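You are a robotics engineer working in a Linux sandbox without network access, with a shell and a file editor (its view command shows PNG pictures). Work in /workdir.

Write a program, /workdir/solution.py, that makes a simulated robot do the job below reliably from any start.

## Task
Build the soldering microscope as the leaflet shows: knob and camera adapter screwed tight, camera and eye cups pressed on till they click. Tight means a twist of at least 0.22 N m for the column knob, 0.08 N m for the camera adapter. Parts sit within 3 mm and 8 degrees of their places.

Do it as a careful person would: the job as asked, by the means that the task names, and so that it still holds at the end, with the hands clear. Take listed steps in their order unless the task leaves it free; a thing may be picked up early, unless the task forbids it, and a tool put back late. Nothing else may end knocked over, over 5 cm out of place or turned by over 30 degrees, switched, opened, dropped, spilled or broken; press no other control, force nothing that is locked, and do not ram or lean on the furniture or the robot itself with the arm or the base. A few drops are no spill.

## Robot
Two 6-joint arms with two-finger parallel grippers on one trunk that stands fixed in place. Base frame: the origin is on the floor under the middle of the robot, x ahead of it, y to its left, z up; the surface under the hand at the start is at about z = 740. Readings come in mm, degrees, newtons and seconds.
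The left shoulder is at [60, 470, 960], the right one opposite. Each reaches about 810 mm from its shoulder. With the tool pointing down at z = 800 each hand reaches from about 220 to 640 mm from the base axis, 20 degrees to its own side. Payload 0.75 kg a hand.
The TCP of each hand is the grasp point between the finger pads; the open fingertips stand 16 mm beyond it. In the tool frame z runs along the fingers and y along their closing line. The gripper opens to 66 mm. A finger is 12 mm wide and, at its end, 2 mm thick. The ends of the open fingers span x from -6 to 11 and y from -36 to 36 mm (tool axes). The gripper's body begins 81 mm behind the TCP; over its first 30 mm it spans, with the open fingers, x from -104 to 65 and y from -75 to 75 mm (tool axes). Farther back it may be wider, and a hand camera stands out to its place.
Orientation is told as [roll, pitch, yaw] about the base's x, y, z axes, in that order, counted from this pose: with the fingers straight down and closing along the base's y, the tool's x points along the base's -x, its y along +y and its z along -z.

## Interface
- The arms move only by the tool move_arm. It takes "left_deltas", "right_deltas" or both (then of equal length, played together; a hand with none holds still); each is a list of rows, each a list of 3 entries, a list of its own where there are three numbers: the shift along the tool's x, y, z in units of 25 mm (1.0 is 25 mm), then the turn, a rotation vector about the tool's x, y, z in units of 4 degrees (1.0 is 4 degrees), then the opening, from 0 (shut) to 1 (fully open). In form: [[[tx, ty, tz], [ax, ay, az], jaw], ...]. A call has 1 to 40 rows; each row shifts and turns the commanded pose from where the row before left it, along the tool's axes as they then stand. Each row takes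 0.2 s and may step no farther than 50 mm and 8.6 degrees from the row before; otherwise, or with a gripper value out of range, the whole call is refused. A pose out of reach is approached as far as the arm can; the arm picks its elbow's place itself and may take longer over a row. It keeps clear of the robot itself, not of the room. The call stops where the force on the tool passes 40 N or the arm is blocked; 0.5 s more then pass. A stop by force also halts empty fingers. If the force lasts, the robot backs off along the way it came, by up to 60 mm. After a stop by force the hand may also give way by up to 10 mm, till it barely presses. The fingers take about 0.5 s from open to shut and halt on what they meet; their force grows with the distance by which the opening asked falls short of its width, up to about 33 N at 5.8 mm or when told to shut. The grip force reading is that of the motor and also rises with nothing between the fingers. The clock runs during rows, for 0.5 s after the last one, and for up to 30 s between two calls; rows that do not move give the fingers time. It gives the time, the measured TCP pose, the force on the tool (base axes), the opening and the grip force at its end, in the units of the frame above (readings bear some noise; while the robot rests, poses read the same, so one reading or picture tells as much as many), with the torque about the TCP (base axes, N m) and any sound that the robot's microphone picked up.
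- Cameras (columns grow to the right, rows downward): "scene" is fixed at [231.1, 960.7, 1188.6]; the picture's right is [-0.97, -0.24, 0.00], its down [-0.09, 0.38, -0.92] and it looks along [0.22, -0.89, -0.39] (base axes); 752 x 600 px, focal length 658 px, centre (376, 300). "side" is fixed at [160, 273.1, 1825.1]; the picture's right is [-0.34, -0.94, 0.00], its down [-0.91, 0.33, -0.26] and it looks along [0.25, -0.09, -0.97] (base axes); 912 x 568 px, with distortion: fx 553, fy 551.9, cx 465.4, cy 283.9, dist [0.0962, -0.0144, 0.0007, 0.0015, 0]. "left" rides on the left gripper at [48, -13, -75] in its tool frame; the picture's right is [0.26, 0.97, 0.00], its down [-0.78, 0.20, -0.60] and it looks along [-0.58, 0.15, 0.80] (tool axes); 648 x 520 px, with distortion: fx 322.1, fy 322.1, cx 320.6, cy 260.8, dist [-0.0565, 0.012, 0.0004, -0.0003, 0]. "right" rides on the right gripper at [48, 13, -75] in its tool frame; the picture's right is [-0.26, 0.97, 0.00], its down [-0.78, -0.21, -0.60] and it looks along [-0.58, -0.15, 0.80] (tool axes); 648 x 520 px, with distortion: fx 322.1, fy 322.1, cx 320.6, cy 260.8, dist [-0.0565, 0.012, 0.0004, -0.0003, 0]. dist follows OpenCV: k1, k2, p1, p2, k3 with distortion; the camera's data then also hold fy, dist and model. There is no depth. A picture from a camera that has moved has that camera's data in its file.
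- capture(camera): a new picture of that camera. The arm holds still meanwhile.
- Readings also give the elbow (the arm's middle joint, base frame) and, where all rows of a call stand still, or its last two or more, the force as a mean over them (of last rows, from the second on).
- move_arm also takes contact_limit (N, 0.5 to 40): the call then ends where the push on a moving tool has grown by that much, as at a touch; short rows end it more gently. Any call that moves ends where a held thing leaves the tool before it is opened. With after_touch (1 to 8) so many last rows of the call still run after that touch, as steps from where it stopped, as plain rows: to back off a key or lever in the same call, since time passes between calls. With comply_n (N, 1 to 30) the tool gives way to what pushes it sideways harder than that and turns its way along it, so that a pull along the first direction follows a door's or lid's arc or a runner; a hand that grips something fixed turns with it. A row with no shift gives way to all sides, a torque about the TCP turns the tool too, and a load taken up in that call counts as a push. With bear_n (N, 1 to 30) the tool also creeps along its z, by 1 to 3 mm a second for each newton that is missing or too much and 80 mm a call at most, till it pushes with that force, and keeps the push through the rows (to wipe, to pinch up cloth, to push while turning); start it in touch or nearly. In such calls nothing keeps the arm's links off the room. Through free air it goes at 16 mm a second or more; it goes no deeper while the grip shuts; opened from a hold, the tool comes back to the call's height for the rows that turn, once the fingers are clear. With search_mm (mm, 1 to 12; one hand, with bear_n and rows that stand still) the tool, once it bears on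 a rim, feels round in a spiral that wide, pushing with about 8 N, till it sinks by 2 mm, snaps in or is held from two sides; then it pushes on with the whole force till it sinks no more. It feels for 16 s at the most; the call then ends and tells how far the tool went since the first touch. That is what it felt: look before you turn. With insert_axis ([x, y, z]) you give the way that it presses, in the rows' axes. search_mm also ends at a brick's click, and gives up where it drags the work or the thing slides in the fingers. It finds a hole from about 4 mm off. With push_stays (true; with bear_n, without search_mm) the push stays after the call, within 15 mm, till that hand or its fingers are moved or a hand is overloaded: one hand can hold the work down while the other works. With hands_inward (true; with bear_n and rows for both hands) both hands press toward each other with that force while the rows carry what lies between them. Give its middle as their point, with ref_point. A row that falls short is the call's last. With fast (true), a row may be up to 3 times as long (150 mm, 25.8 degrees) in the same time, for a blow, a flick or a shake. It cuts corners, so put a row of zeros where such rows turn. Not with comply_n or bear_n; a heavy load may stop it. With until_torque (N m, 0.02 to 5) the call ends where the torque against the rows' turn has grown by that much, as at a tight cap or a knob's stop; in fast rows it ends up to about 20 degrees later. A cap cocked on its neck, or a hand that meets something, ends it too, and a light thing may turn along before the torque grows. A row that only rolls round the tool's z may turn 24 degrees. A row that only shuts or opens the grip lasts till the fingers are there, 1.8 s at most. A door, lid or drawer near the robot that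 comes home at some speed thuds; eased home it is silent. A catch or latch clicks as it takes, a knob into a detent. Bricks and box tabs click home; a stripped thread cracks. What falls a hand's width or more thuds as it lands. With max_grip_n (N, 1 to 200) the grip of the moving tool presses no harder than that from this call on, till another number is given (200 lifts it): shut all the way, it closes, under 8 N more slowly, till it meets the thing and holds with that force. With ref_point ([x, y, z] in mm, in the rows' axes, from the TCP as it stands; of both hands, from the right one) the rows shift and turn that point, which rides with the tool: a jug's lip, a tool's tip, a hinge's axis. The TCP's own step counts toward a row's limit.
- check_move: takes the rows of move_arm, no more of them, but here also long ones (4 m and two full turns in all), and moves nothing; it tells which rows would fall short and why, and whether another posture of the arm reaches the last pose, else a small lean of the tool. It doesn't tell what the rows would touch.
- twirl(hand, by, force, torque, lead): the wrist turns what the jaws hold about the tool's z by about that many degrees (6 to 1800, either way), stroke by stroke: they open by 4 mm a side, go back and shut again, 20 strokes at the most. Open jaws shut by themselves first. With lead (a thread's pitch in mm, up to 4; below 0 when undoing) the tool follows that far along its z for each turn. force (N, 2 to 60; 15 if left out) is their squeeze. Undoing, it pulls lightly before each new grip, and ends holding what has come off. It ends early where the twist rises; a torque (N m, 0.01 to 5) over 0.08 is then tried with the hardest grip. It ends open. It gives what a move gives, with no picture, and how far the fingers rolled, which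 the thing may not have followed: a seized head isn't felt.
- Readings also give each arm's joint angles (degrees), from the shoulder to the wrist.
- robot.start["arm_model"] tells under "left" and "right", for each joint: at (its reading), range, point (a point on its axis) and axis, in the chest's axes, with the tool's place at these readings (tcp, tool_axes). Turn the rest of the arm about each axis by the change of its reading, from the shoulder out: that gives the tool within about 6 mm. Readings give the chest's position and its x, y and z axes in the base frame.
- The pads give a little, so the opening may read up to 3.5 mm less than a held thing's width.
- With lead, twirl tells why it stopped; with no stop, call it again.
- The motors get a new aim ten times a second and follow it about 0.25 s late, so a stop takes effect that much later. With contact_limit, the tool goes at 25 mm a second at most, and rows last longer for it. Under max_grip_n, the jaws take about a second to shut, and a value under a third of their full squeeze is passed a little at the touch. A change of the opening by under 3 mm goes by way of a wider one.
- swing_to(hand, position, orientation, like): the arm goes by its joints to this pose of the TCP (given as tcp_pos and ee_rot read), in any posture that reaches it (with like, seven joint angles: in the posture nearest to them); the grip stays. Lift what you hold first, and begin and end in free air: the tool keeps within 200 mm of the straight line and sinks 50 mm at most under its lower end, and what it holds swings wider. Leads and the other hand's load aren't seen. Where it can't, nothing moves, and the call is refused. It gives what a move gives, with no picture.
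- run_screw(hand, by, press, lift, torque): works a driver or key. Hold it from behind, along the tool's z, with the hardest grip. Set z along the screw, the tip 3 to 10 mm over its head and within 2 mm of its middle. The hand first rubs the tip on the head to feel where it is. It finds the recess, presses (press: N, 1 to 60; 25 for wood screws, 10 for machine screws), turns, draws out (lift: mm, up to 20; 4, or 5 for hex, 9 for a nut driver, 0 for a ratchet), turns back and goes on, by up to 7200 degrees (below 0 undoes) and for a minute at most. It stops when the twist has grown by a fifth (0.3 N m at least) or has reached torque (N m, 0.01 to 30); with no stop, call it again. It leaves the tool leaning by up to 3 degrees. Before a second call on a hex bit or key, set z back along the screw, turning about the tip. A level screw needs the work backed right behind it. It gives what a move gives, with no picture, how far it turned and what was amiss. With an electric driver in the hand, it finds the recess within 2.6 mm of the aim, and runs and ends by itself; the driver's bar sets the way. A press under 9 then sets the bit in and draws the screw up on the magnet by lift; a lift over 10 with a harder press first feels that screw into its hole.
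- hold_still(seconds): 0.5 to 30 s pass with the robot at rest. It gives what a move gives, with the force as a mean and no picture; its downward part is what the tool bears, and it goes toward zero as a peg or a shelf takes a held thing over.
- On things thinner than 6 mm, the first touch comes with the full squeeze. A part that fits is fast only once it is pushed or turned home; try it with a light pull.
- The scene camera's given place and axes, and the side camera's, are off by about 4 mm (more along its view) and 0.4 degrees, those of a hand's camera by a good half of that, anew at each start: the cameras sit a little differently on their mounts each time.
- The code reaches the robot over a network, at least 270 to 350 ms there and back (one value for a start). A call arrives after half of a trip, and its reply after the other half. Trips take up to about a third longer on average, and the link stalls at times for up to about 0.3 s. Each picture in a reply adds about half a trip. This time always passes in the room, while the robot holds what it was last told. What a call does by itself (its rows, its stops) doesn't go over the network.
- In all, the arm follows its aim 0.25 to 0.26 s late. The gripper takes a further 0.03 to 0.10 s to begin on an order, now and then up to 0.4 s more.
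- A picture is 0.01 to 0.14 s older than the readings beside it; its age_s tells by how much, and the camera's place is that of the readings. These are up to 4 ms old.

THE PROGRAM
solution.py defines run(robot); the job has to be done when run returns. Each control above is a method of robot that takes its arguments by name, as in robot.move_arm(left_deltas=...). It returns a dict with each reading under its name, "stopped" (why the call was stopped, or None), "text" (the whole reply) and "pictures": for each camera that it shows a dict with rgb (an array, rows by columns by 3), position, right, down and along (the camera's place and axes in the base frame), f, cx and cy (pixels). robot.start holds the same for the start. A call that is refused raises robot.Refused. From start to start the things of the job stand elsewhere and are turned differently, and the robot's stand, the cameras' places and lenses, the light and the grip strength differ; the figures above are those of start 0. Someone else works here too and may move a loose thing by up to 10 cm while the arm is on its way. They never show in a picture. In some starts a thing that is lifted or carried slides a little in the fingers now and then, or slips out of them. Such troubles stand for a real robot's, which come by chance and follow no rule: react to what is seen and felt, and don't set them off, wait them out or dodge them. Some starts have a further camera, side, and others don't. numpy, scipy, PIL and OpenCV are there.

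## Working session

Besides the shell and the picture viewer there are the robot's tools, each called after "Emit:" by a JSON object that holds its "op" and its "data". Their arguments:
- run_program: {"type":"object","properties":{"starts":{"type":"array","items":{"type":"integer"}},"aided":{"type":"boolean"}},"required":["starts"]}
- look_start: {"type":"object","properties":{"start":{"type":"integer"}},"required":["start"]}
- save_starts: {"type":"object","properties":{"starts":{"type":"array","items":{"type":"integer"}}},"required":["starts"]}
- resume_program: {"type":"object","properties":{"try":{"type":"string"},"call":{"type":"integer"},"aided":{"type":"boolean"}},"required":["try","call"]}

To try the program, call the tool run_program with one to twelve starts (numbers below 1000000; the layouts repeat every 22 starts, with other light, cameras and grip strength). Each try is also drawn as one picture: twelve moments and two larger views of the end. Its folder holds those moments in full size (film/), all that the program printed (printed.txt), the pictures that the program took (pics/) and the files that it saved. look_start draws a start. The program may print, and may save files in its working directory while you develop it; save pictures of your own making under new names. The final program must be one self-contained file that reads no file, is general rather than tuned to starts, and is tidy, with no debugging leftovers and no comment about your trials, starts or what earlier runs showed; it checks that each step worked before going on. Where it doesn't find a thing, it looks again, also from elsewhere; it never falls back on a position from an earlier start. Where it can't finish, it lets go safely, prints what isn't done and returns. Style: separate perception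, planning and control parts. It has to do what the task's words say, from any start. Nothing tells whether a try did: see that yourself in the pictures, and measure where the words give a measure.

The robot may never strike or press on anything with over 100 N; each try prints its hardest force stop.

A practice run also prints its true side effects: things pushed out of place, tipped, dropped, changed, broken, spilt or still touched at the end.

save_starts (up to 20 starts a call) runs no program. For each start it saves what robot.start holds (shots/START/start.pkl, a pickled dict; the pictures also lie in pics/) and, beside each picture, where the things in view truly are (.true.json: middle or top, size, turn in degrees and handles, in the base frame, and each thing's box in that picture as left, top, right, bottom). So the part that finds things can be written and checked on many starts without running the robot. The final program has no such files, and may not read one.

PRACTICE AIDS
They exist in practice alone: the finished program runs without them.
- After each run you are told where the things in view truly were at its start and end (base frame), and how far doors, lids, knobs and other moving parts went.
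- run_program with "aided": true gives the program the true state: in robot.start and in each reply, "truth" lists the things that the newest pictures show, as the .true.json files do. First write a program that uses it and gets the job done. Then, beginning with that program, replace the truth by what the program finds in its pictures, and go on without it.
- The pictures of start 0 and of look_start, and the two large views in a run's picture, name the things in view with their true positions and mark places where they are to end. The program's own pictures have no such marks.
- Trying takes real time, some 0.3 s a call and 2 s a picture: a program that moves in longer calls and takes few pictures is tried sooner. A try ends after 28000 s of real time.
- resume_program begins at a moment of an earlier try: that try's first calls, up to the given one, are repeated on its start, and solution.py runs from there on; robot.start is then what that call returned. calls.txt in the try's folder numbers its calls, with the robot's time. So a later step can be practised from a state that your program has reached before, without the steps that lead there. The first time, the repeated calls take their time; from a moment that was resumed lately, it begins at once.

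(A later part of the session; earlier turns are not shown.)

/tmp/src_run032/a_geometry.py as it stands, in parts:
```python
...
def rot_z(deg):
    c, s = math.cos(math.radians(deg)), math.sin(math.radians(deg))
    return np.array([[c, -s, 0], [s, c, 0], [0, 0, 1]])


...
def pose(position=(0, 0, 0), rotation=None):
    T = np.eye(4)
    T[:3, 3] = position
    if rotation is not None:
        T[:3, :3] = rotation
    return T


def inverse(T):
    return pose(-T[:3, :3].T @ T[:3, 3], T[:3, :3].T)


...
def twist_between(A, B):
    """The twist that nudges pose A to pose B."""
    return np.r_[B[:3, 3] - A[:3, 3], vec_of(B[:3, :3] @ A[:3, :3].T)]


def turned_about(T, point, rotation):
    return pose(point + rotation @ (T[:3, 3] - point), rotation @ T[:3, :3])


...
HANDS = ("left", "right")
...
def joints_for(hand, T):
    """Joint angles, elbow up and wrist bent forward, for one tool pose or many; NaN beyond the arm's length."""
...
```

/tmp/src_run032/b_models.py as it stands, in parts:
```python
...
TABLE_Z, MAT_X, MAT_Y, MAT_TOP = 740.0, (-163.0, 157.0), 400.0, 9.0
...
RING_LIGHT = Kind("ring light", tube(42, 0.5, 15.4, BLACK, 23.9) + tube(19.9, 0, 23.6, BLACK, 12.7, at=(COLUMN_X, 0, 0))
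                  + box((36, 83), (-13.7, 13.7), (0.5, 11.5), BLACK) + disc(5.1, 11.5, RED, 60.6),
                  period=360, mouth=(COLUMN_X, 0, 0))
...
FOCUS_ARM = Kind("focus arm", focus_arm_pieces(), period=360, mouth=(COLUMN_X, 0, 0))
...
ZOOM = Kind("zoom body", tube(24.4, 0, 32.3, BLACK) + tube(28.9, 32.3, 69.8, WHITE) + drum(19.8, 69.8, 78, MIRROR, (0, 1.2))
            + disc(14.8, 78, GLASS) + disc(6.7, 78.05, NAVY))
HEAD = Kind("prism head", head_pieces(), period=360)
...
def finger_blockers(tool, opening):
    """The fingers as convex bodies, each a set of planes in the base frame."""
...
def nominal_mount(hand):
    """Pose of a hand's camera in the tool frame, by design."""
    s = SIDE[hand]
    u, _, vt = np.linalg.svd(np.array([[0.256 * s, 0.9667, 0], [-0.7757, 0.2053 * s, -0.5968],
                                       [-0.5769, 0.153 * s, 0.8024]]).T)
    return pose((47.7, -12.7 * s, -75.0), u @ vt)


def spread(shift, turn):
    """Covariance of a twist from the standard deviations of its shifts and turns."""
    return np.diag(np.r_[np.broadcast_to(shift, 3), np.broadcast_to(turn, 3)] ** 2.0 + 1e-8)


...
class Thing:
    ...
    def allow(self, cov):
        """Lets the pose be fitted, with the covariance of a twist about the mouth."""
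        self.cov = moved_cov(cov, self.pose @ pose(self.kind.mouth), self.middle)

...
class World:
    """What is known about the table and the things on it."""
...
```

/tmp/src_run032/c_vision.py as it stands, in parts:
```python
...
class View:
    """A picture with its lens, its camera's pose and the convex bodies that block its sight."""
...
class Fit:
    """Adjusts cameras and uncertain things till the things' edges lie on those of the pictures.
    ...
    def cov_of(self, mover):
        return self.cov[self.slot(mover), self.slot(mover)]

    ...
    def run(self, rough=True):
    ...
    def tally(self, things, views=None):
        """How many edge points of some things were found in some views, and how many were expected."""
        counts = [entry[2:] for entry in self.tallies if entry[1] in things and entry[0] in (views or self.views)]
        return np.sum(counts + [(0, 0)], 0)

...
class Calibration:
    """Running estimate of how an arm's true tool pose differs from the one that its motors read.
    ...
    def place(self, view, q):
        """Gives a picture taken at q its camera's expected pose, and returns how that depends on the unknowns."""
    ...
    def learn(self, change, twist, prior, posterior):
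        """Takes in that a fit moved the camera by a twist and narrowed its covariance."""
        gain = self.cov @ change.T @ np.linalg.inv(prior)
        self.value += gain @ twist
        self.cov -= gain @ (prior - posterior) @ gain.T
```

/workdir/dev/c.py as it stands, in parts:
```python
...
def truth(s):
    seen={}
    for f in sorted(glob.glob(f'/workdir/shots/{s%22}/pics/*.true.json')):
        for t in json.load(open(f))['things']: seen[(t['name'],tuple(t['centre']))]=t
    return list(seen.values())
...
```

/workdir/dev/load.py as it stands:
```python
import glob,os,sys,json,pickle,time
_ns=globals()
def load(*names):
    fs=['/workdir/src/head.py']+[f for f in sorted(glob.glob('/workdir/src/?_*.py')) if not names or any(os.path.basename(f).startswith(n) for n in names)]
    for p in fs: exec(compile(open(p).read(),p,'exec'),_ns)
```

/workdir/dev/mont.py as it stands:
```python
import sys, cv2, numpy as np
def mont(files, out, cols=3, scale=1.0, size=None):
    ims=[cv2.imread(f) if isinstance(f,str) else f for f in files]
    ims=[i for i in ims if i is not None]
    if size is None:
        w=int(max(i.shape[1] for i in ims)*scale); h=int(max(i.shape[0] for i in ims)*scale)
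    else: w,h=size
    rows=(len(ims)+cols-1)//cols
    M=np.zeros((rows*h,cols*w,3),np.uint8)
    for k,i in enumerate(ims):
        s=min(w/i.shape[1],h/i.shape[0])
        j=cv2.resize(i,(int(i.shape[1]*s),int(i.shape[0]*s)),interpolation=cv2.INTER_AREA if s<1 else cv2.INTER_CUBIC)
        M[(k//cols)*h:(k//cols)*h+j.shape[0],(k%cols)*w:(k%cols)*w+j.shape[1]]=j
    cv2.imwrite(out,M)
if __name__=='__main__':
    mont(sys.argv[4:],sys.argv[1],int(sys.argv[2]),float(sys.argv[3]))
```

```bash
cd /workdir; cat > dev/ya.py <<'E'
from c import *
# ya.py RUN : yaws of ring light / focus arm / head against the stand through a clean run, from its pictures
d='/workdir/runs/'+sys.argv[1]; os.makedirs('/tmp/ya',exist_ok=True); os.chdir('/tmp/ya')
calls=[int(l.split()[0]) for l in open(d+'/calls.txt') if 'capture' in l]
fs=sorted(glob.glob(d+'/pics/*.png'),key=lambda p:int(p.split('/')[-1].split('_')[0])); fs=[f for f in fs if not f.split('/')[-1].startswith('000_')]
pl=[t for t in truth(int(sys.argv[1].split('start')[1])) if 'washer' in t['name']][0]['centre']
w=World(); w.mat.pose=w.stand.pose=pose((pl[0]+132,pl[1]+261.5,TABLE_Z))
cal={h:Calibration(h) for h in HANDS}
g=lambda k:[t for t in w.parts if t.kind is k][0]
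ring,foc,zoom,head=map(g,(RING_LIGHT,FOCUS_ARM,ZOOM,HEAD))
seats={ring:pose((0,0,119.4)),foc:pose((0,0,165.4)),zoom:pose((0,0,151.2)),head:pose((0,0,221.0))}
out=[]
for n,f in zip(calls,fs):
    h=f.split('_')[-1][:-4]
    if h not in HANDS or 100<n<330: continue
    v=View({**json.load(open(f[:-3]+'json')),'rgb':cv2.imread(f)[...,::-1]})
    q=joints_for(h,v.pose@inverse(nominal_mount(h)))
    if np.isnan(q).any(): continue
    v.blockers=finger_blockers(inverse(nominal_mount(h)),50)
    ch=cal[h].place(v,q); b=v.pose; prior=v.cov; marks=[w.mat,w.stand]; w.stand.cov=None; w.stand.pose=w.mat.pose
    for t in seats: t.pose=None
    fit=Fit([v],marks,w).run(); a,e=fit.tally(marks)
    if a<max(40,0.35*e): continue
    cal[h].learn(ch,twist_between(b,v.pose),prior,fit.cov_of(v)); v.cov=fit.cov_of(v)*4
    if n<330 or fit.tally([w.stand])[0]<50: continue
    ts=[ring,foc]
    for t in ts: t.pose=w.stand.pose@seats[t]@turned_about(pose(),t.kind.mouth,rot_z(0.5)); t.allow(spread(0.3,(0.2,0.2,2.0)))
    w.stand.cov=spread((1,1,0),(0,0,0.4))
    fit=Fit([v],marks+ts,w).run(rough=False); s=''
    for t in ts:
        a,e=fit.tally([t]); sd=math.sqrt(fit.cov_of(t)[5,5])
        r=inverse(w.stand.pose)@t.pose
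        ok=a>55 and a>0.42*e
        out.append((n,t is foc,-r[1,3]/1.71,a/max(e,1),sd,h)) if ok else 0
pickle.dump(out,open(f'/tmp/ya/{sys.argv[1]}.pk','wb'))
print(sys.argv[1],' '.join(f'{n}{h[0]}:{y:.1f}' for n,f,y,s,sd,h in out if f))
E
time python3 dev/ya.py 032_start111
```

```text
032_start111 373r:1.5 386r:-1.0 389r:-0.1 392r:0.5 396r:0.5 408r:0.9 432l:0.8 438l:0.5 443l:-0.7 444r:1.2 446l:0.2 447r:1.3 449l:0.1 450r:1.3 453r:1.2 500l:0.6 501r:1.0 507r:1.1 510r:2.1 513r:2.7 520l:2.3 521r:2.8 527l:2.4 530l:1.3 533l:0.6 540l:0.5 541r:0.8 547r:0.8 550r:1.5 553r:2.0 560l:1.6 561r:2.1 567l:1.7 570l:0.4 577l:0.3 578r:0.7 584r:0.8 587r:1.4 590r:1.7 597l:1.2 598r:1.6 604l:1.2 607l:0.4 635r:0.1 649l:0.4 652l:0.3 656l:0.1 663r:0.0 664l:0.2 792l:1.2 795l:1.3 798l:1.2 854r:1.5 860r:1.4 975l:1.2 976r:1.8 982r:1.8 985r:1.8 988r:2.0 991r:1.9 999l:1.2 1000r:2.1
real	2m14.431s
user	1m12.709s
sys	0m10.153s
```

```bash
cd /workdir && ls src dev runs | head -150 && wc -l src/*.py && diff build/solution.py solution.py && echo same
```

```text
dev:
__pycache__
ba.pkl
ba.py
ba2.py
build.py
c.py
cleanrp.py
cmd_.py
driver_solution.txt
drv.py
ed.py
end032.txt
endm.py
ex.py
f1.py
f2.pkl
f2.py
fd.py
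fr.py
g1.py
g2.py
g3.py
g4.py
g5.py
g6.py
geo.py
gs.py
h1.py
ins.py
k1.py
k2.py
lg.py
lib.py
lifts.py
load.py
m1.py
m2.py
m3.py
mont.py
near.py
nf.py
o1.py
o2.py
o3.py
o4.py
o5.py
o6.py
pm.py
q1.py
rec.py
rp.py
s1.py
s2.py
s3.py
s4.py
s5.py
s6.py
s7.py
s8.py
se.py
sim.py
st.py
state.py
stops.py
t1.py
t2.py
t3.py
t4.py
t5.py
t6.py
t7.py
tm.py
tr.py
v.py
world1.pkl
world11.pkl
world12.pkl
world16.pkl
world20.pkl
world21.pkl
world3.pkl
world8.pkl
x1.py
x2.py
x3.py
x4.py
x5.py
ya.py
yw.py
z.py

runs:
003_start0
005_start13
006_start13
006_start35
007_start13
008_start0
008_start13
009_start13
010_start13
011_start13
012_start1
012_start11
012_start12
012_start16
012_start20
012_start21
012_start3
012_start8
013_start12
013_start8
014_start12
015_start8
016_start34
017_start34
017_start35
018_start34
019_start34
019_start35
019_start7
019_start9
020_start34
020_start35
020_start7
020_start9
021_start0
021_start13
022_start0
022_start13
022_start2
022_start7
023_start0
024_start0
025_start0
026_start0
027_start0
027_start2
027_start7
027_start9
028_start10
028_start14
028_start15
028_start17
028_start18
028_start19
028_start4
028_start5
028_start6
   375 src/a_geometry.py
   323 src/b_models.py
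   522 src/c_vision.py
   404 src/d_detect.py
   131 src/e_paths.py
   406 src/f_grasps.py
   203 src/g_control.py
   208 src/h_scene.py
    18 src/head.py
   146 src/i_handling.py
   331 src/j_fitting.py
   151 src/k_job.py
  3218 total
same
```

```bash
cd /workdir && cat src/k_job.py
```

```text
# ======================================================================================
# The job: building step by step
# ======================================================================================


class Builder:
    """Takes the steps of the leaflet one by one, and tries again after a setback."""

    ATTEMPTS, STRAIGHT = 8, {FOCUS_ARM: 0.7, HEAD: 1.5, RING_LIGHT: 0.9}

    def __init__(self, robot):
        self.shop, self.steps = Workshop(robot), leaflet_steps()
        self.world, self.arms, self.handler = self.shop.world, self.shop.arms, Handler(self.shop)
        self.troubles, self.move = (Setback, robot.Refused, ValueError, cv2.error), None

    def plan(self, step):
        """The next carry for a step: of the handiest part of its kind, or else of a part that is in the way."""
        things = [t for t in self.world.loose() if t.kind is step.kind]
        if not things:
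            raise Setback(f"no {step.kind.name} has been found")
        planners = [self.shop.planner(thing) for thing in things]
        move = min((planner.plan(step) for planner in planners), key=lambda option: option[0])[1]
        carries = (lambda planner: planner.plan(step)[1], Planner.fetch)
        move = move or next(filter(None, (planner.make_way(step, carry) for carry in carries for planner in planners)), None)
        if move is None:
            raise self.handler.lose(things[0], "seems to lie where no hand can take it")
        return move

    def take_again(self, step):
        """Takes hold of a part that sits on its mate, but not yet fast; returns the arm."""
        thing, goal = step.thing, step.goal(self.world)
        height = apply(inverse(goal), thing.middle)[2] - thing.kind.middle[2]
        turn = 0.0 if thing.kind.is_round else -step.swing(self.world)
        thing.pose = goal @ pose(np.clip(height, 0, step.travel) * UP)
        thing.pose = thing.swung(turn)
        thing.allow(spread((0.5, 0.5, 1.0), 0.7))
        move = self.move = self.shop.planner(thing).in_place(HANDS, strokes=step.pitch > 0)
        if move is None:
            raise Setback(f"no hand can take hold of the {thing.kind.name} again")
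        arm = self.shop.take_arm(move.hand)
        arm.hold = Hold(thing, self.handler.close_on(arm, move, lambda: self.shop.look(arm, [thing], shaken=True)), move.contact)
        return arm

    def carry(self, step):
        """Carries a part for a step to its seat, by way of the bench if need be."""
        for _ in range(8):
            move = self.move = self.plan(step)
            note("==", move.thing.kind.name, move.hand, move.is_final, move.width, angle_between((move.goal @ move.grip)[:3, 2], -UP))
            arm = self.handler.pick(move)
            if arm is not None and move.is_final:
                step.thing = move.thing
                return Fitting(self.handler, arm, step, move.goal).run()
            if arm is not None:
                self.handler.set_down(arm, move.goal)
        raise Setback(f"the {step.kind.name} does not get to its place")

    def fit(self, step):
        """Brings a part to its mate, unless it is there, and finishes what is then left to do."""
        if step.thing is None or not step.thing.is_caught:
            self.carry(step)
        if not step.thing.seated:
            self.set_straight(step.clamps)
            Fitting(self.handler, self.take_again(step), step, step.goal(self.world)).run()

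    def free_hands(self, step):
        """Gets the hands free after a setback; a part that is held and not fast goes back on the bench."""
        handler = self.handler
        for arm in sorted(self.arms.values(), key=lambda arm: arm.held is not None):
            if arm.held is not None and handler.is_empty(arm):
                handler.lose(arm.held, "has fallen")
                arm.hold = None
            if arm.held is not None and not arm.held.is_caught:
                arm.relax()
                arm.glide(shifted(arm.tool, step.way_out(self.world, arm.held, 20.0)))
                self.shop.park(arm.partner)
                handler.look(arm)
                handler.set_down(arm, self.shop.planner(arm.held).put_away(arm.hand, arm.hold.place, handler.moves[arm.hand].opening))
            elif arm.jaw == 0 or arm.held is not None or self.shop.space(arm).gap(arm.q) < 5:
                handler.let_go(arm)

    def find_strays(self, step, attempt):
        """Looks for parts that went astray: round where they were, and then, if the step needs one, all over the table."""
        point, self.handler.astray = self.handler.astray, None
        if point is not None:
            self.shop.search(point, attempt)
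            note("searched", [t.kind.name for t in self.world.parts if t.pose is None])
        if any(t.kind is step.kind and t.pose is None for t in self.world.parts):
            self.shop.search(None, attempt)
            note("surveyed", [t.kind.name for t in self.world.parts if t.pose is None])

    def do(self, step):
        for attempt in range(self.ATTEMPTS):
            try:
                self.move = None
                if attempt:
                    self.free_hands(step)
                self.find_strays(step, attempt)
                return self.fit(step)
            except self.troubles as trouble:
                note("SETBACK", trouble)
                print(f"Trying again: {trouble}.")
                if self.move is not None and self.move.thing.pose is not None:
                    self.move.thing.shunned.append(self.move)
        raise Setback(f"the {step.kind.name} could not be fitted")

    def set_straight(self, kinds):
        """Turns back, one after the other, the parts of some kinds that have swung on their seats during the work."""
        steps = [step for step in self.steps if step.kind in kinds]
        for attempt in range(3 * len(steps)):
            try:
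                if attempt:
                    self.free_hands(steps[0])
                self.shop.review()
                swung = [step for step in steps if abs(step.swing(self.world)) > self.STRAIGHT[step.kind]]
                note("review", FIT, [round(step.swing(self.world), 1) for step in steps], yaws())
                if not swung:
                    return
                self.handler.straighten(swung[min(attempt // 2, len(swung) - 1)])
            except self.troubles as trouble:
                note("SETBACK", trouble)
                print(f"Trying again: {trouble}.")

    def build(self):
        self.shop.take_stock()
        checkpoint(self, "stock")
        for step in self.steps:
            self.do(step)
            checkpoint(self, f"{self.steps.index(step)}done")
            note("DONE", self.steps.index(step), step.kind.name)
        self.set_straight((HEAD,))

    def leave(self):
        """Lets go safely, takes the hands away and tells what is not done."""
        undone = [step for step in self.steps if step.thing is None or not step.thing.seated]
        actions = [functools.partial(self.free_hands, step) for step in undone[:1]]
        for action in actions + [functools.partial(self.shop.park, arm) for arm in self.arms.values()]:
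            try:
                if self.world.fixtures is not None:
                    action()
            except self.troubles as trouble:
                print(f"While taking the hands away: {trouble}.")
        print(f"Not fitted: {', '.join(step.kind.name for step in undone)}." if undone else "The microscope is built.")


def run(robot):
    builder = Builder(robot)
    try:
        builder.build()
    except Exception as trouble:
        print(f"Giving up: {trouble}.")
    builder.leave()
```

```bash
cd /workdir && cat src/f_grasps.py
```

```text
# ======================================================================================
# Planning: where the parts belong, how to grip them, and which hand takes them there
# ======================================================================================


KNOB_DRAG = 0.7  # Degrees by which tightening the knob turns the parts on the column back.


class Step:
    """One step of the leaflet: a kind of part and its seat, in the frame of the part that bears it or of the stand.

    The part meets its mate `travel` above the seat; the fingers may let go `drop` above it. A part with a thread
    of some `pitch` is tight at some `twist` (N m), and then `clamps` parts of some kinds.
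    """

    def __init__(self, kind, seat, travel, on=None, drop=0.0, pitch=0.0, twist=0.0, clamps=(), clicks=False):
        self.kind, self.seat, self.travel, self.on = kind, seat, travel, on
        self.drop, self.pitch, self.twist, self.clamps, self.clicks = drop, pitch, twist, clamps, clicks
        self.mouth, self.locks, self.thing = kind.mouth, clicks or pitch > 0, None

    def bearer(self, world):
        return world.stand if self.on is None else self.on.thing

    def goal(self, world):
        return (world.stand.pose if self.on is None else self.on.frame(world)) @ self.seat

    def swing(self, world):
        """The turn about its mouth that would set the seated part straight."""
        return yaw_of(inverse(self.thing.pose) @ self.goal(world))

    def way_out(self, world, thing, spare):
        """The shift that takes a part off this mate, or else just up, with some room to spare."""
        seat = self.goal(world) @ pose(self.mouth)
        mouth = apply(inverse(seat), apply(thing.pose, self.mouth if thing.pose[2, 2] > 0 else 2 * thing.kind.middle))
        if norm(mouth[:2]) < 6 and -5 < mouth[2] < self.travel + 5:
            return seat[:3, 2] * (self.travel - mouth[2] + spare)
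        return 2 * spare * UP

    def frame(self, world):
        """Pose of the seated part; a round one is given the turn of its seat."""
        goal, actual = self.goal(world), self.thing.pose
        if not self.kind.is_round:
            return actual
        return pose(actual[:3, 3], swing(goal[:3, 2], actual[:3, 2]) @ goal[:3, :3])


def leaflet_steps():
    def on_column(z):
        return pose((COLUMN_X, 0, z))

    sides, ahead = (-1, 1), turned_about(pose(), RING_LIGHT.mouth, rot_z(KNOB_DRAG))
    light = Step(RING_LIGHT, ahead @ pose((0, 0, 119.4)), 92.8)
    holder = Step(FOCUS_ARM, ahead @ pose((0, 0, 165.4)), 46.8)
    zoom = Step(ZOOM, pose((0, 0, -14.2)), 31.6, holder)
    head = Step(HEAD, pose((0, 0, 69.8)), 8.2, zoom)
    adapter = Step(ADAPTER, pose((12, 0, 31.6)), 5.2, head, pitch=1.0, twist=0.08)
    eyepieces = [Step(EYEPIECE, pose((-16.7, 33 * side, 31.6), rot_y(-30)) @ pose((0, 0, 7.8)), 21.3, head) for side in sides]
    return [Step(PLATE, pose((0, 0, 22.7)), 4.5, drop=2.5),
            *(Step(CLIP, pose((42, 34 * side, BASE_TOP)), 8) for side in sides),
            *(Step(LAMP, pose((0, 69 * side, BASE_TOP), rot_z(-90 * side)), 14) for side in sides),
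            light, Step(LENS, pose((0, 0, 5.5)), 10, light), Step(SLEEVE, on_column(143.4), 68.8), holder,
            Step(WASHER, on_column(209.4), 2.8, drop=3.0),
            Step(KNOB, on_column(213.4), 5.3, pitch=1.25, twist=0.22, clamps=(RING_LIGHT, FOCUS_ARM)),
            zoom, head, adapter, Step(CAMERA, pose((0, 0, 32.1)), 5.8, adapter, clicks=True), *eyepieces,
            *(Step(CUP, pose((0, 0, 43.8)), 5.4, eyepiece, clicks=True) for eyepiece in eyepieces)]


ALL_ROUND = range(0, 360, 15)
PAD = np.array([(x, 0, z) for x in np.arange(-8.5, 13) for z in np.arange(-3.5, 17)
                if -1.6 - 0.35 * (16.5 - z) < x < 8.4 + 0.2 * (17.5 - z)])
FINGERTIP = FINGER_SKIN[FINGER_SKIN[:, 2] > -2]
FINGER_SHANK = FINGER_SKIN[FINGER_SKIN[:, 2] <= -2]


def patch(width, span, tips, frame=None, turns=(0,), cost=0.0, from_below=False, slack=14.0):
    """Grips across a surface that spans a range of heights along the z of a frame: (tool pose, width, opening, contact, cost).

    The fingers lean by any angle and reach down to one of the heights `tips`. They have the surface amid their
    pads or, at some cost, near their ends.
    """
    frames = [pose() if frame is None else frame]
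    frames += [frames[0] @ pose(UP * sum(span), rot_x(180))] * from_below
    grips = []
    for lean, roll, tip in itertools.product(range(0, 91, 10), (0, 180), tips):
        axes = rot_y(-lean) @ TOOL_DOWN @ rot_z(roll)
        lowest = min(axes[2] @ TIP_FRONT, axes[2] @ TIP_BACK)
        heights, before = PAD @ axes[2] - lowest + tip, -99.0
        for start, shallow in ((-4, 0.0), (10, 0.8), (14, 2.0)):
            touching = PAD[(heights > span[0]) & (heights < span[1]) & (PAD[:, 2] > start)]
            if len(touching) > 8 and touching.mean(0) @ axes[0] > before + 2:
                before = touching.mean(0) @ axes[0]
                tool = pose((-before, 0, tip - lowest), axes)
                grips += [(base @ pose(rotation=rot_z(turn)) @ tool, width, min(width + slack, FULL_OPENING), touching.mean(0),
                           cost + shallow + 6 / math.sqrt(len(touching)))
                          for base, turn in itertools.product(frames, turns)]
    return grips


def patches(kind):
    along, across = (0, 180), (90, 270)
    if kind is HEAD:
        grips = [patch(58, (9, 32), (11, 17), pose((0, y, 0)), across) for y in (-36, -18, 0, 18, 36)]
        grips += [patch(29.6, (6, 29), (10, 15), pose((-16.7, y, 31.6), rot_y(-30)), ALL_ROUND, 2.0) for y in (-33, 33)]
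    elif kind is RING_LIGHT:
        grips = [patch(27.4, (1, 11.7), (2.5,), pose((x, 0, 0)), along) for x in (61, 70)]
        grips += [patch(39.6, (0, 24), (13,), pose(kind.mouth), ALL_ROUND, 0.5)]
        grips += [patch(18.1, (1, 15.4), (5, 9), pose(rot_z(turn) @ (0, 33, 0), rot_z(turn)), along, 3.0, slack=10.0)
                  for turn in (0, -20, -40, 180, 200, 220)]
    elif kind is FOCUS_ARM:
        grips = patch(37.4, (8, 23), (14.5,), pose((63.2, 0, 21.6), rot_y(-47)), along, slack=8.0)
        grips = [[grip for grip in grips if grip[0][0, 2] > -0.1]]
    elif kind is LAMP:
        grips = [patch(25.6, (0, 15.5), (3,), None, ALL_ROUND, from_below=True),
                 patch(17.6, (16, 40), (18,), None, ALL_ROUND, 0.3, from_below=True)]
    elif kind is CLIP:
        grips = [patch(15.8, (9.7, 15.5), (8, 10.5), None, ALL_ROUND, from_below=True),
                 patch(15.8, (9.7, 15.5), (2, 5), None, (75, 90, 105, 255, 270, 285), 1.0, from_below=True, slack=9.0)]
    else:
        grips = [patch(*{PLATE: (56, (0, 9), (2.5, 3.5), None, across),
                         LENS: (55.6, (10.3, 19), (8, 12)),
                         SLEEVE: (35.6, (0, 22), (3, 8, 13)),
                         WASHER: (37.4, (-0.5, 4.5), (1,)),
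                         KNOB: (39.6, (10, 22), (7, 11, 14)),
                         ZOOM: (57.8, (32.2, 69.6), (36, 45, 54)),
                         ADAPTER: (31.3, (0, 31.5), (7, 14, 20)),
                         CAMERA: (44, (8.5, 32), (8, 14, 19)),
                         EYEPIECE: (29.7, (22, 43.8), (21, 26, 30)),
                         CUP: (34, (0, 13), (1.5, 3, 7))}[kind], from_below=not kind.reversible)]
    return sum(grips, [])


def room_of(field, tools, opening, backs=()):
    """How much of the wanted clearance the hand has in each of some poses, and drawn back: little at its tips, more behind."""
    body, shanks, room = np.r_[BODY_SKIN, WRIST_SKIN], both_fingers(FINGER_SHANK, opening), np.full(len(tools), 1.0)
    stages = [(field.coarse, body[::9]), (field.fine, both_fingers(FINGERTIP, opening)), (field.coarse, shanks), (field.coarse, body)]
    for measure, points in stages + [(field.coarse, np.r_[shanks, BODY_SKIN][::2] - back * UP) for back in backs]:
        alive = room > LEAST_ROOM
        room[alive] = np.minimum(room[alive], least(measure, tools[alive], points, np.minimum(5.2 - 0.16 * points[:, 2], 18)))
    return room


LEAST_ROOM, GRIP_TWIST = 0.25, 37.0


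class Grips:
    """Tool poses in a part's frame, each with the fingers' opening, the width and the place on the pads that they meet, and a cost.

    The part's weight twists a grip about its closing line by the share of `levers` that is upright.
    """

    def __init__(self, poses, openings, widths=0.0, contacts=0.0, costs=0.0, levers=0.0):
        self.poses = poses
        self.openings, self.widths, self.costs = (np.broadcast_to(values, len(poses)) for values in (openings, widths, costs))
        self.contacts, self.levers = (np.broadcast_to(values, (len(poses), 3)) for values in (contacts, levers))

    def __len__(self):
        return len(self.poses)

    def levers_of(self, point):
        """For each grip, what gives the torque about its closing line of a force at a point of the part."""
        middles = np.einsum("nij,nj->ni", self.poses[:, :3, :3], self.contacts) + self.poses[:, :3, 3]
        return np.cross(self.poses[:, :3, 1], point - middles)


@functools.cache
def grips_of(kind):
    """The ways to hold a kind of part in which the hand gets round it."""
    poses, widths, openings, contacts, costs = (np.array(column) for column in zip(*patches(kind)))
    field = Field(kind.skin.min(0) - 24, kind.skin.max(0) + 24, 2.0).plus(kind.solid)
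    keep = least(field.coarse, poses, BODY_SKIN) > 8
    for width, opening in np.unique(np.c_[widths, openings], axis=0):
        for back, gap in ((0, width + 5), *((back, opening) for back in (0, 10, 20, 32, 45))):
            chosen = keep & (widths == width) & (openings == opening)
            keep[chosen] = least(field.fine, poses[chosen], both_fingers(FINGER_SKIN, gap) - back * UP) > (2.5 if gap > width + 12 else 0.5)
    grips = Grips(poses[keep], openings[keep], widths[keep], contacts[keep], costs[keep])
    grips.levers = grips.levers_of(kind.centre)
    return grips


@functools.cache
def tip_grips():
    """Finely graded ways to hold a lamp by its foot, with the fingers' ends just past its middle."""
    angles = itertools.product((4, 8, 12), np.arange(0, 360, 2.5), range(60, 121, 5), (0, 180))
    poses = np.array([pose(z * UP, rot_z(turn) @ rot_y(-lean) @ TOOL_DOWN @ rot_z(roll)) for z, turn, lean, roll in angles])
    return Grips(poses @ pose((-3.4, 0, -13)), 32.0, 25.6, (3.4, 0, 13))


# Places on the parts that can swing on their seats, and the ways to push there to turn them anticlockwise.
POKES = {RING_LIGHT: [((0, 42, 8), (0, -1, 0))], FOCUS_ARM: [((0, 36.9, 9), (0, -1, 0))],
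         HEAD: [((29, 36, 20), (-1, 0, 0)), ((-29, -36, 15), (1, 0, 0))]}


def pokes_at(point, way):
    """Poses of shut fingers whose foremost corner, along a way, is at a point."""
    axes = np.array([rot_z(turn) @ rot_y(-lean) @ TOOL_DOWN @ rot_z(roll)
                     for turn, lean, roll in itertools.product(range(0, 360, 20), range(20, 91, 10), range(0, 360, 45))])
    ends = both_fingers(np.array([TIP_FRONT, TIP_BACK]) + (0, 1.4, 0), 0) @ axes.transpose(0, 2, 1)
    poses = np.array([pose(point - end[(end @ way).argmax()], turn) for end, turn in zip(ends, axes)])
    return Grips(poses, 0.0, costs=3 * (1 - axes[:, :, 2] @ way))


def likenesses(kind, where):
    """The turns, in a part's own frame, after which it looks the same; a round one's first has its y level."""
    start = math.degrees(math.atan2(where[2, 1], where[2, 0])) if kind.is_round else 0.0
    turns = [pose(rotation=rot_z(start + turn)) for turn in np.arange(0, 360, kind.period or 15)]
    flips = [pose(), pose(2 * kind.middle * UP, rot_x(180))][:1 + kind.reversible]
    return np.array([turn @ flip for flip in flips for turn in turns])


class Site:
    """A pose of a part, with the cost of each grip of each hand there, and the likeness with which it is least.

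    The fingers may let go short of it by `leeway`.
    """

    def __init__(self, kind, where, cost=0.0, leeway=0 * UP):
        self.pose, self.cost, self.leeway, self.likenesses = where, cost, leeway, likenesses(kind, where)
        self.costs, self.choice = None, None


class Move:
    """One carry: a hand takes a part, with the tool at `grip` in its frame, lifts it and brings it to the pose `goal`."""

    def __init__(self, thing, grips, source, site, choice, lift, is_final):
        taken, left = source.likenesses[source.choice[choice]], site.likenesses[site.choice[choice]]
        self.thing, self.hand, index, self.lift, self.is_final = thing, HANDS[choice[0]], choice[1], lift, is_final
        self.grip, self.goal, self.axes = taken @ grips.poses[index], site.pose @ left @ inverse(taken), grips.poses[index, :3, :3]
        self.width, self.opening, self.contact = grips.widths[index], grips.openings[index], grips.contacts[index]


class Bench:
    """The free ground round the stand, on a grid in the mat's frame."""

    CELL = 8.0

    def __init__(self, world, without):
        self.mat = world.mat.pose
        x, y = np.meshgrid(np.arange(BENCH_X[0] + 6, 200, self.CELL), np.arange(-BENCH_Y + 25, BENCH_Y - 25, self.CELL), indexing="ij")
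        self.spots = np.stack([x, y, ground_height(x, y)], -1)
        places = apply(self.mat, self.spots + 5 * UP)
        others = [t.solid for t in world.things() if t not in (*without, world.mat)] + world.clutter
        self.room = Solid.union(others).distance(places.reshape(-1, 3), 50.0).reshape(x.shape).astype(np.float32)
        self.room[(self.spots[..., 2] >= BASE_TOP) | (cv2.morphologyEx(self.spots[..., 2], cv2.MORPH_GRADIENT, np.ones((3, 3))) > 0)] = 0
        left, right = (np.linalg.norm((places - shoulder(hand))[..., :2], axis=-1) for hand in HANDS)
        self.zones = np.maximum(left, right) / 50, np.abs(left - 470) / 120, np.abs(right - 470) / 120
        self.middle = places.reshape(-1, 3)[self.zones[0].argmin()] + (70, 0, 0)

    def places(self, kind, axes, counts):
        """Poses of a part, turned by `axes`, on level ground: so many within reach of both hands, of the left and of the right."""
        skin = (kind.skin - kind.middle) @ axes.T
        half = math.ceil(kind.radius / self.CELL)
        footprint = np.zeros((2 * half + 1,) * 2, np.uint8)
        cv2.fillConvexPoly(footprint, cv2.convexHull(np.rint(skin[:, 1::-1] / self.CELL + half).astype(np.int32)), 1)
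        room = cv2.erode(self.room, footprint, borderValue=0)
        for zone, count in zip(self.zones, counts):
            costs = np.where(room > 9, zone - room / 22, np.inf)
            for _ in range(count):
                if np.isfinite(costs.min()):
                    spot = self.spots.reshape(-1, 3)[costs.argmin()]
                    costs[np.linalg.norm(self.spots - spot, axis=-1) < 45] = np.inf
                    yield self.mat @ pose(spot - skin[:, 2].min() * UP - axes @ kind.middle, axes)


class Planner:
    """Finds the carries that take a part to its seat, if need be by way of free places on the bench."""

    REGRASP, GOOD_ENOUGH, TOLERABLE = 3.0, 4.0, 11.0
    LIFTS = (0 * UP, 50 * UP)

    def __init__(self, world, calibrations, thing, ignored=(), further=()):
        self.world, self.calibrations, self.thing, self.kind = world, calibrations, thing, thing.kind
        self.grips, self.without = grips_of(thing.kind), [thing, *ignored]
        self.field, self.brush = world.field(self.without, further), 0 * UP

    def bench(self):
        return Bench(self.world, self.without)

    @property
    def other_rests(self):
        """Besides upright, the rests that are most like how the part lies, and on a side rather than upside down."""
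        rests = [] if self.kind.reversible else self.kind.rests[1:]
        return sorted(rests, key=lambda rest: norm(rest[2] - self.thing.pose[2, :3]) + 3 * abs(rest[2, 2]))[:2]

    def rate(self, site, rises=LIFTS, wanted=True, strokes=False):
        """Rates the grips at a site; the part also has to be in reach when shifted by each of `rises`."""
        grips, frames = self.grips, site.pose @ site.likenesses
        weight = self.kind.weight * (not self.thing.seated)
        twists = np.abs(frames[:, 2, :3] @ grips.levers.T) * weight / GRIP_TWIST
        wanted = wanted & (twists.min(0) < 1)
        tools, twists = frames[:, None] @ grips.poses[wanted], twists[:, wanted]
        openings = np.broadcast_to(grips.openings[wanted], twists.shape)
        costs = np.full((len(HANDS),) + twists.shape, np.inf)
        for index, hand in enumerate(HANDS):
            wrists = tools[..., :3, 3] - WRIST_TO_TCP * tools[..., :3, 2]
            chosen = (twists < 1) & (wrists[..., 2] > TABLE_Z + 70) & (np.linalg.norm(wrists - shoulder(hand), axis=-1) < 625)
            if chosen.any():
                poses = np.array([tools[chosen] + pose(rise) - pose() for rise in rises] + [tools[chosen] @ pose(-40 * UP)])
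                postures = self.calibrations[hand].rough_joints(poses)
                twisted = (np.ptp(np.nan_to_num(postures), axis=0).max(-1) > 50) | (strokes & (np.abs(postures[0, :, 5]) > 140))
                strain = np.fmax(gravity_loads(hand, postures[0])[:, 0] - 0.88, 0) / 0.04
                costs[index, chosen] = np.where(twisted, np.inf, awkwardness(postures).max(0) + 2 * twists[chosen] ** 2 + weight * strain ** 2)
        for opening in np.unique(grips.openings):
            chosen = np.isfinite(costs).any(0) & (openings == opening)
            room = room_of(self.field, tools[chosen] + pose(site.leeway + self.brush) - pose(), opening, (28, 56))
            costs[:, chosen] += np.where(room > LEAST_ROOM, 5 * (1 - room) ** 2, np.inf)
        if strokes:
            ahead = np.maximum.accumulate([np.roll(costs, k, 1) for k in range(8)])
            costs = np.min([ahead[k] + 14 / k - 2 for k in range(2, 8)], 0)
        site.costs, site.choice = np.full((len(HANDS), len(grips)), np.inf), np.zeros((len(HANDS), len(grips)), int)
        site.costs[:, wanted], site.choice[:, wanted] = costs.min(1) + grips.costs[wanted] / 2, costs.argmin(1)
        return site

    def source(self, lift):
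        """The site where the part is; grips like those that have failed cost more."""
        source = self.rate(Site(self.kind, self.thing.pose), (0 * UP, lift))
        for failed in self.thing.shunned:
            alike = (self.grips.poses[:, :3, :3] * failed.axes).sum((1, 2)) - 3
            source.costs[HANDS.index(failed.hand)] += 2.5 * np.exp(6 * alike)
        return source

    def stops(self, rests, wanted=True, leeway=0.0):
        """Rated sites where the part can be set down."""
        sites = []
        for rest in rests:
            alike = self.kind.is_round and abs(rest[2, 2]) > 0.99
            for yaw in range(0, 1 if alike else int(self.kind.period or 360), 30):
                sites += [self.rate(Site(self.kind, place, self.REGRASP + 2 * (rest[2, 2] < 0.99), leeway * UP), wanted=wanted)
                          for place in self.bench.places(self.kind, rot_z(yaw) @ rest, (7, 3, 3) if alike else (3, 1, 1))]
        return sites

    def best_carry(self, source, options, lift, target=None):
        """The least cost and its carry, given sites with the cost of each grip from there on; no carry if it is infinite."""
        cost, site, costs = min((((source.costs + costs).min(), site, costs) for site, costs in options),
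                                key=lambda option: option[0], default=(np.inf, None, None))
        if np.isinf(cost):
            return cost, None
        choice = np.unravel_index((source.costs + costs).argmin(), source.costs.shape)
        return cost, Move(self.thing, self.grips, source, site, choice, lift, site is target)

    def plan(self, step):
        """The cost of the best way to the seat of a step, and its first carry."""
        seat, lift = step.goal(self.world), step.way_out(self.world, self.thing, 25.0)
        source, target = self.source(lift), Site(self.kind, seat, leeway=step.drop * seat[:3, 2])
        self.rate(target, (0 * UP, (step.travel + 25) * seat[:3, 2]), strokes=step.pitch > 0)
        target.costs += (self.grips.levers_of(step.mouth)[:, 2] / 35) ** 2
        usable = np.isfinite(np.minimum(source.costs, target.costs)).any(0)
        options, onward, upright = [(target, target.costs)], target.costs, self.kind.rests[:1]
        for rests, wanted, rounds, enough in ((upright, usable, 1, self.GOOD_ENOUGH), (upright + self.other_rests, True, 3, self.TOLERABLE)):
            if (source.costs + onward).min() > enough and np.isfinite(source.costs.min() + target.costs.min()):
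                stops = self.stops(rests, wanted)
                for _ in range(rounds):
                    options += [(site, site.costs + site.cost + (site.costs + onward).min()) for site in stops]
                    onward = np.min([costs for _, costs in options], 0)
        return self.best_carry(source, options, lift, target)

    def fetch(self):
        """A carry that gets a lamp out of a tight place by the fingers' tips, which may brush the bench; None if there is none."""
        if self.kind is not LAMP:
            return None
        self.grips, self.brush = tip_grips(), 2 * UP
        return self.set_aside(self.thing.middle[None])

    def make_way(self, step, carry):
        """The move that `carry` gets from a planner or, where that needs more room, one that takes a loose part out of its way."""
        points = np.array([self.thing.middle, self.bench.middle, step.goal(self.world)[:3, 3]])
        others = [t for t in self.world.loose() if t is not self.thing]
        others.sort(key=lambda t: t.solid.distance(points, 999).min())
        for count in range(min(len(others), 8) + 1):
            move = carry(Planner(self.world, self.calibrations, self.thing, others[:count]))
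            if move is not None:
                moves = (Planner(self.world, self.calibrations, t).set_aside(points) for t in others[count - 1::-1])
                return next(filter(None, moves), None) if count else move
        return None

    def set_aside(self, points):
        """A carry to a place well away from some points, best on the side of the hand that is nearer the stand."""
        source = self.source(self.LIFTS[1])
        far = np.array([[norm(self.world.stand.middle - shoulder(hand)) / 100] for hand in HANDS])
        stops = self.stops(self.kind.rests[:1] + self.other_rests[:1], np.isfinite(source.costs).any(0))
        options = [(site, site.costs + site.cost + far) for site in stops if np.linalg.norm(points - site.pose[:3, 3], axis=1).min() > 150]
        return self.best_carry(source, options, self.LIFTS[1])[1]

    def put_away(self, hand, place, opening):
        """A pose on the bench at which a hand can leave the part, which it holds at a place in its tool frame."""
        self.grips = Grips(inverse(place)[None], opening)
        hand, as_held = HANDS.index(hand), self.thing.pose[:3, :3]
        for rests, leeway in ((self.kind.rests[:1] + self.other_rests, 5.0), (self.kind.rests[:1] + [as_held], 18.0)):
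            site = min(self.stops(rests, leeway=leeway), key=lambda site: site.cost + site.costs[hand, 0], default=None)
            if site is not None and np.isfinite(site.costs[hand, 0]):
                return shifted(site.pose @ site.likenesses[site.choice[hand, 0]], (leeway - 5.0) * UP)
        raise Setback(f"there is no room to put the {self.kind.name} down")

    def in_place(self, hands, strokes=False):
        """The best grip, by one of some hands, of the part where it is seated; None if there is none."""
        site = self.rate(Site(self.kind, self.thing.pose), (0 * UP,), strokes=strokes)
        return self.best_carry(site, [(site, [[0 if hand in hands else np.inf] for hand in HANDS])], 0 * UP)[1]

    def poke(self, turn):
        """The best pose of shut fingers to turn the seated part one way, with the way back as its lift; None if there is none."""
        self.field, options = self.field.plus(self.thing.solid), []
        for point, way in np.array(POKES[self.kind]) * [1, np.sign(turn), 1]:
            self.grips, away = pokes_at(point, way), -self.thing.pose[:3, :3] @ way
            site = self.rate(Site(self.kind, self.thing.pose, leeway=4 * away), (0 * UP, 35 * away))
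            options.append(self.best_carry(site, [(site, 0.0)], away))
        return min(options, key=lambda option: option[0])[1]
```

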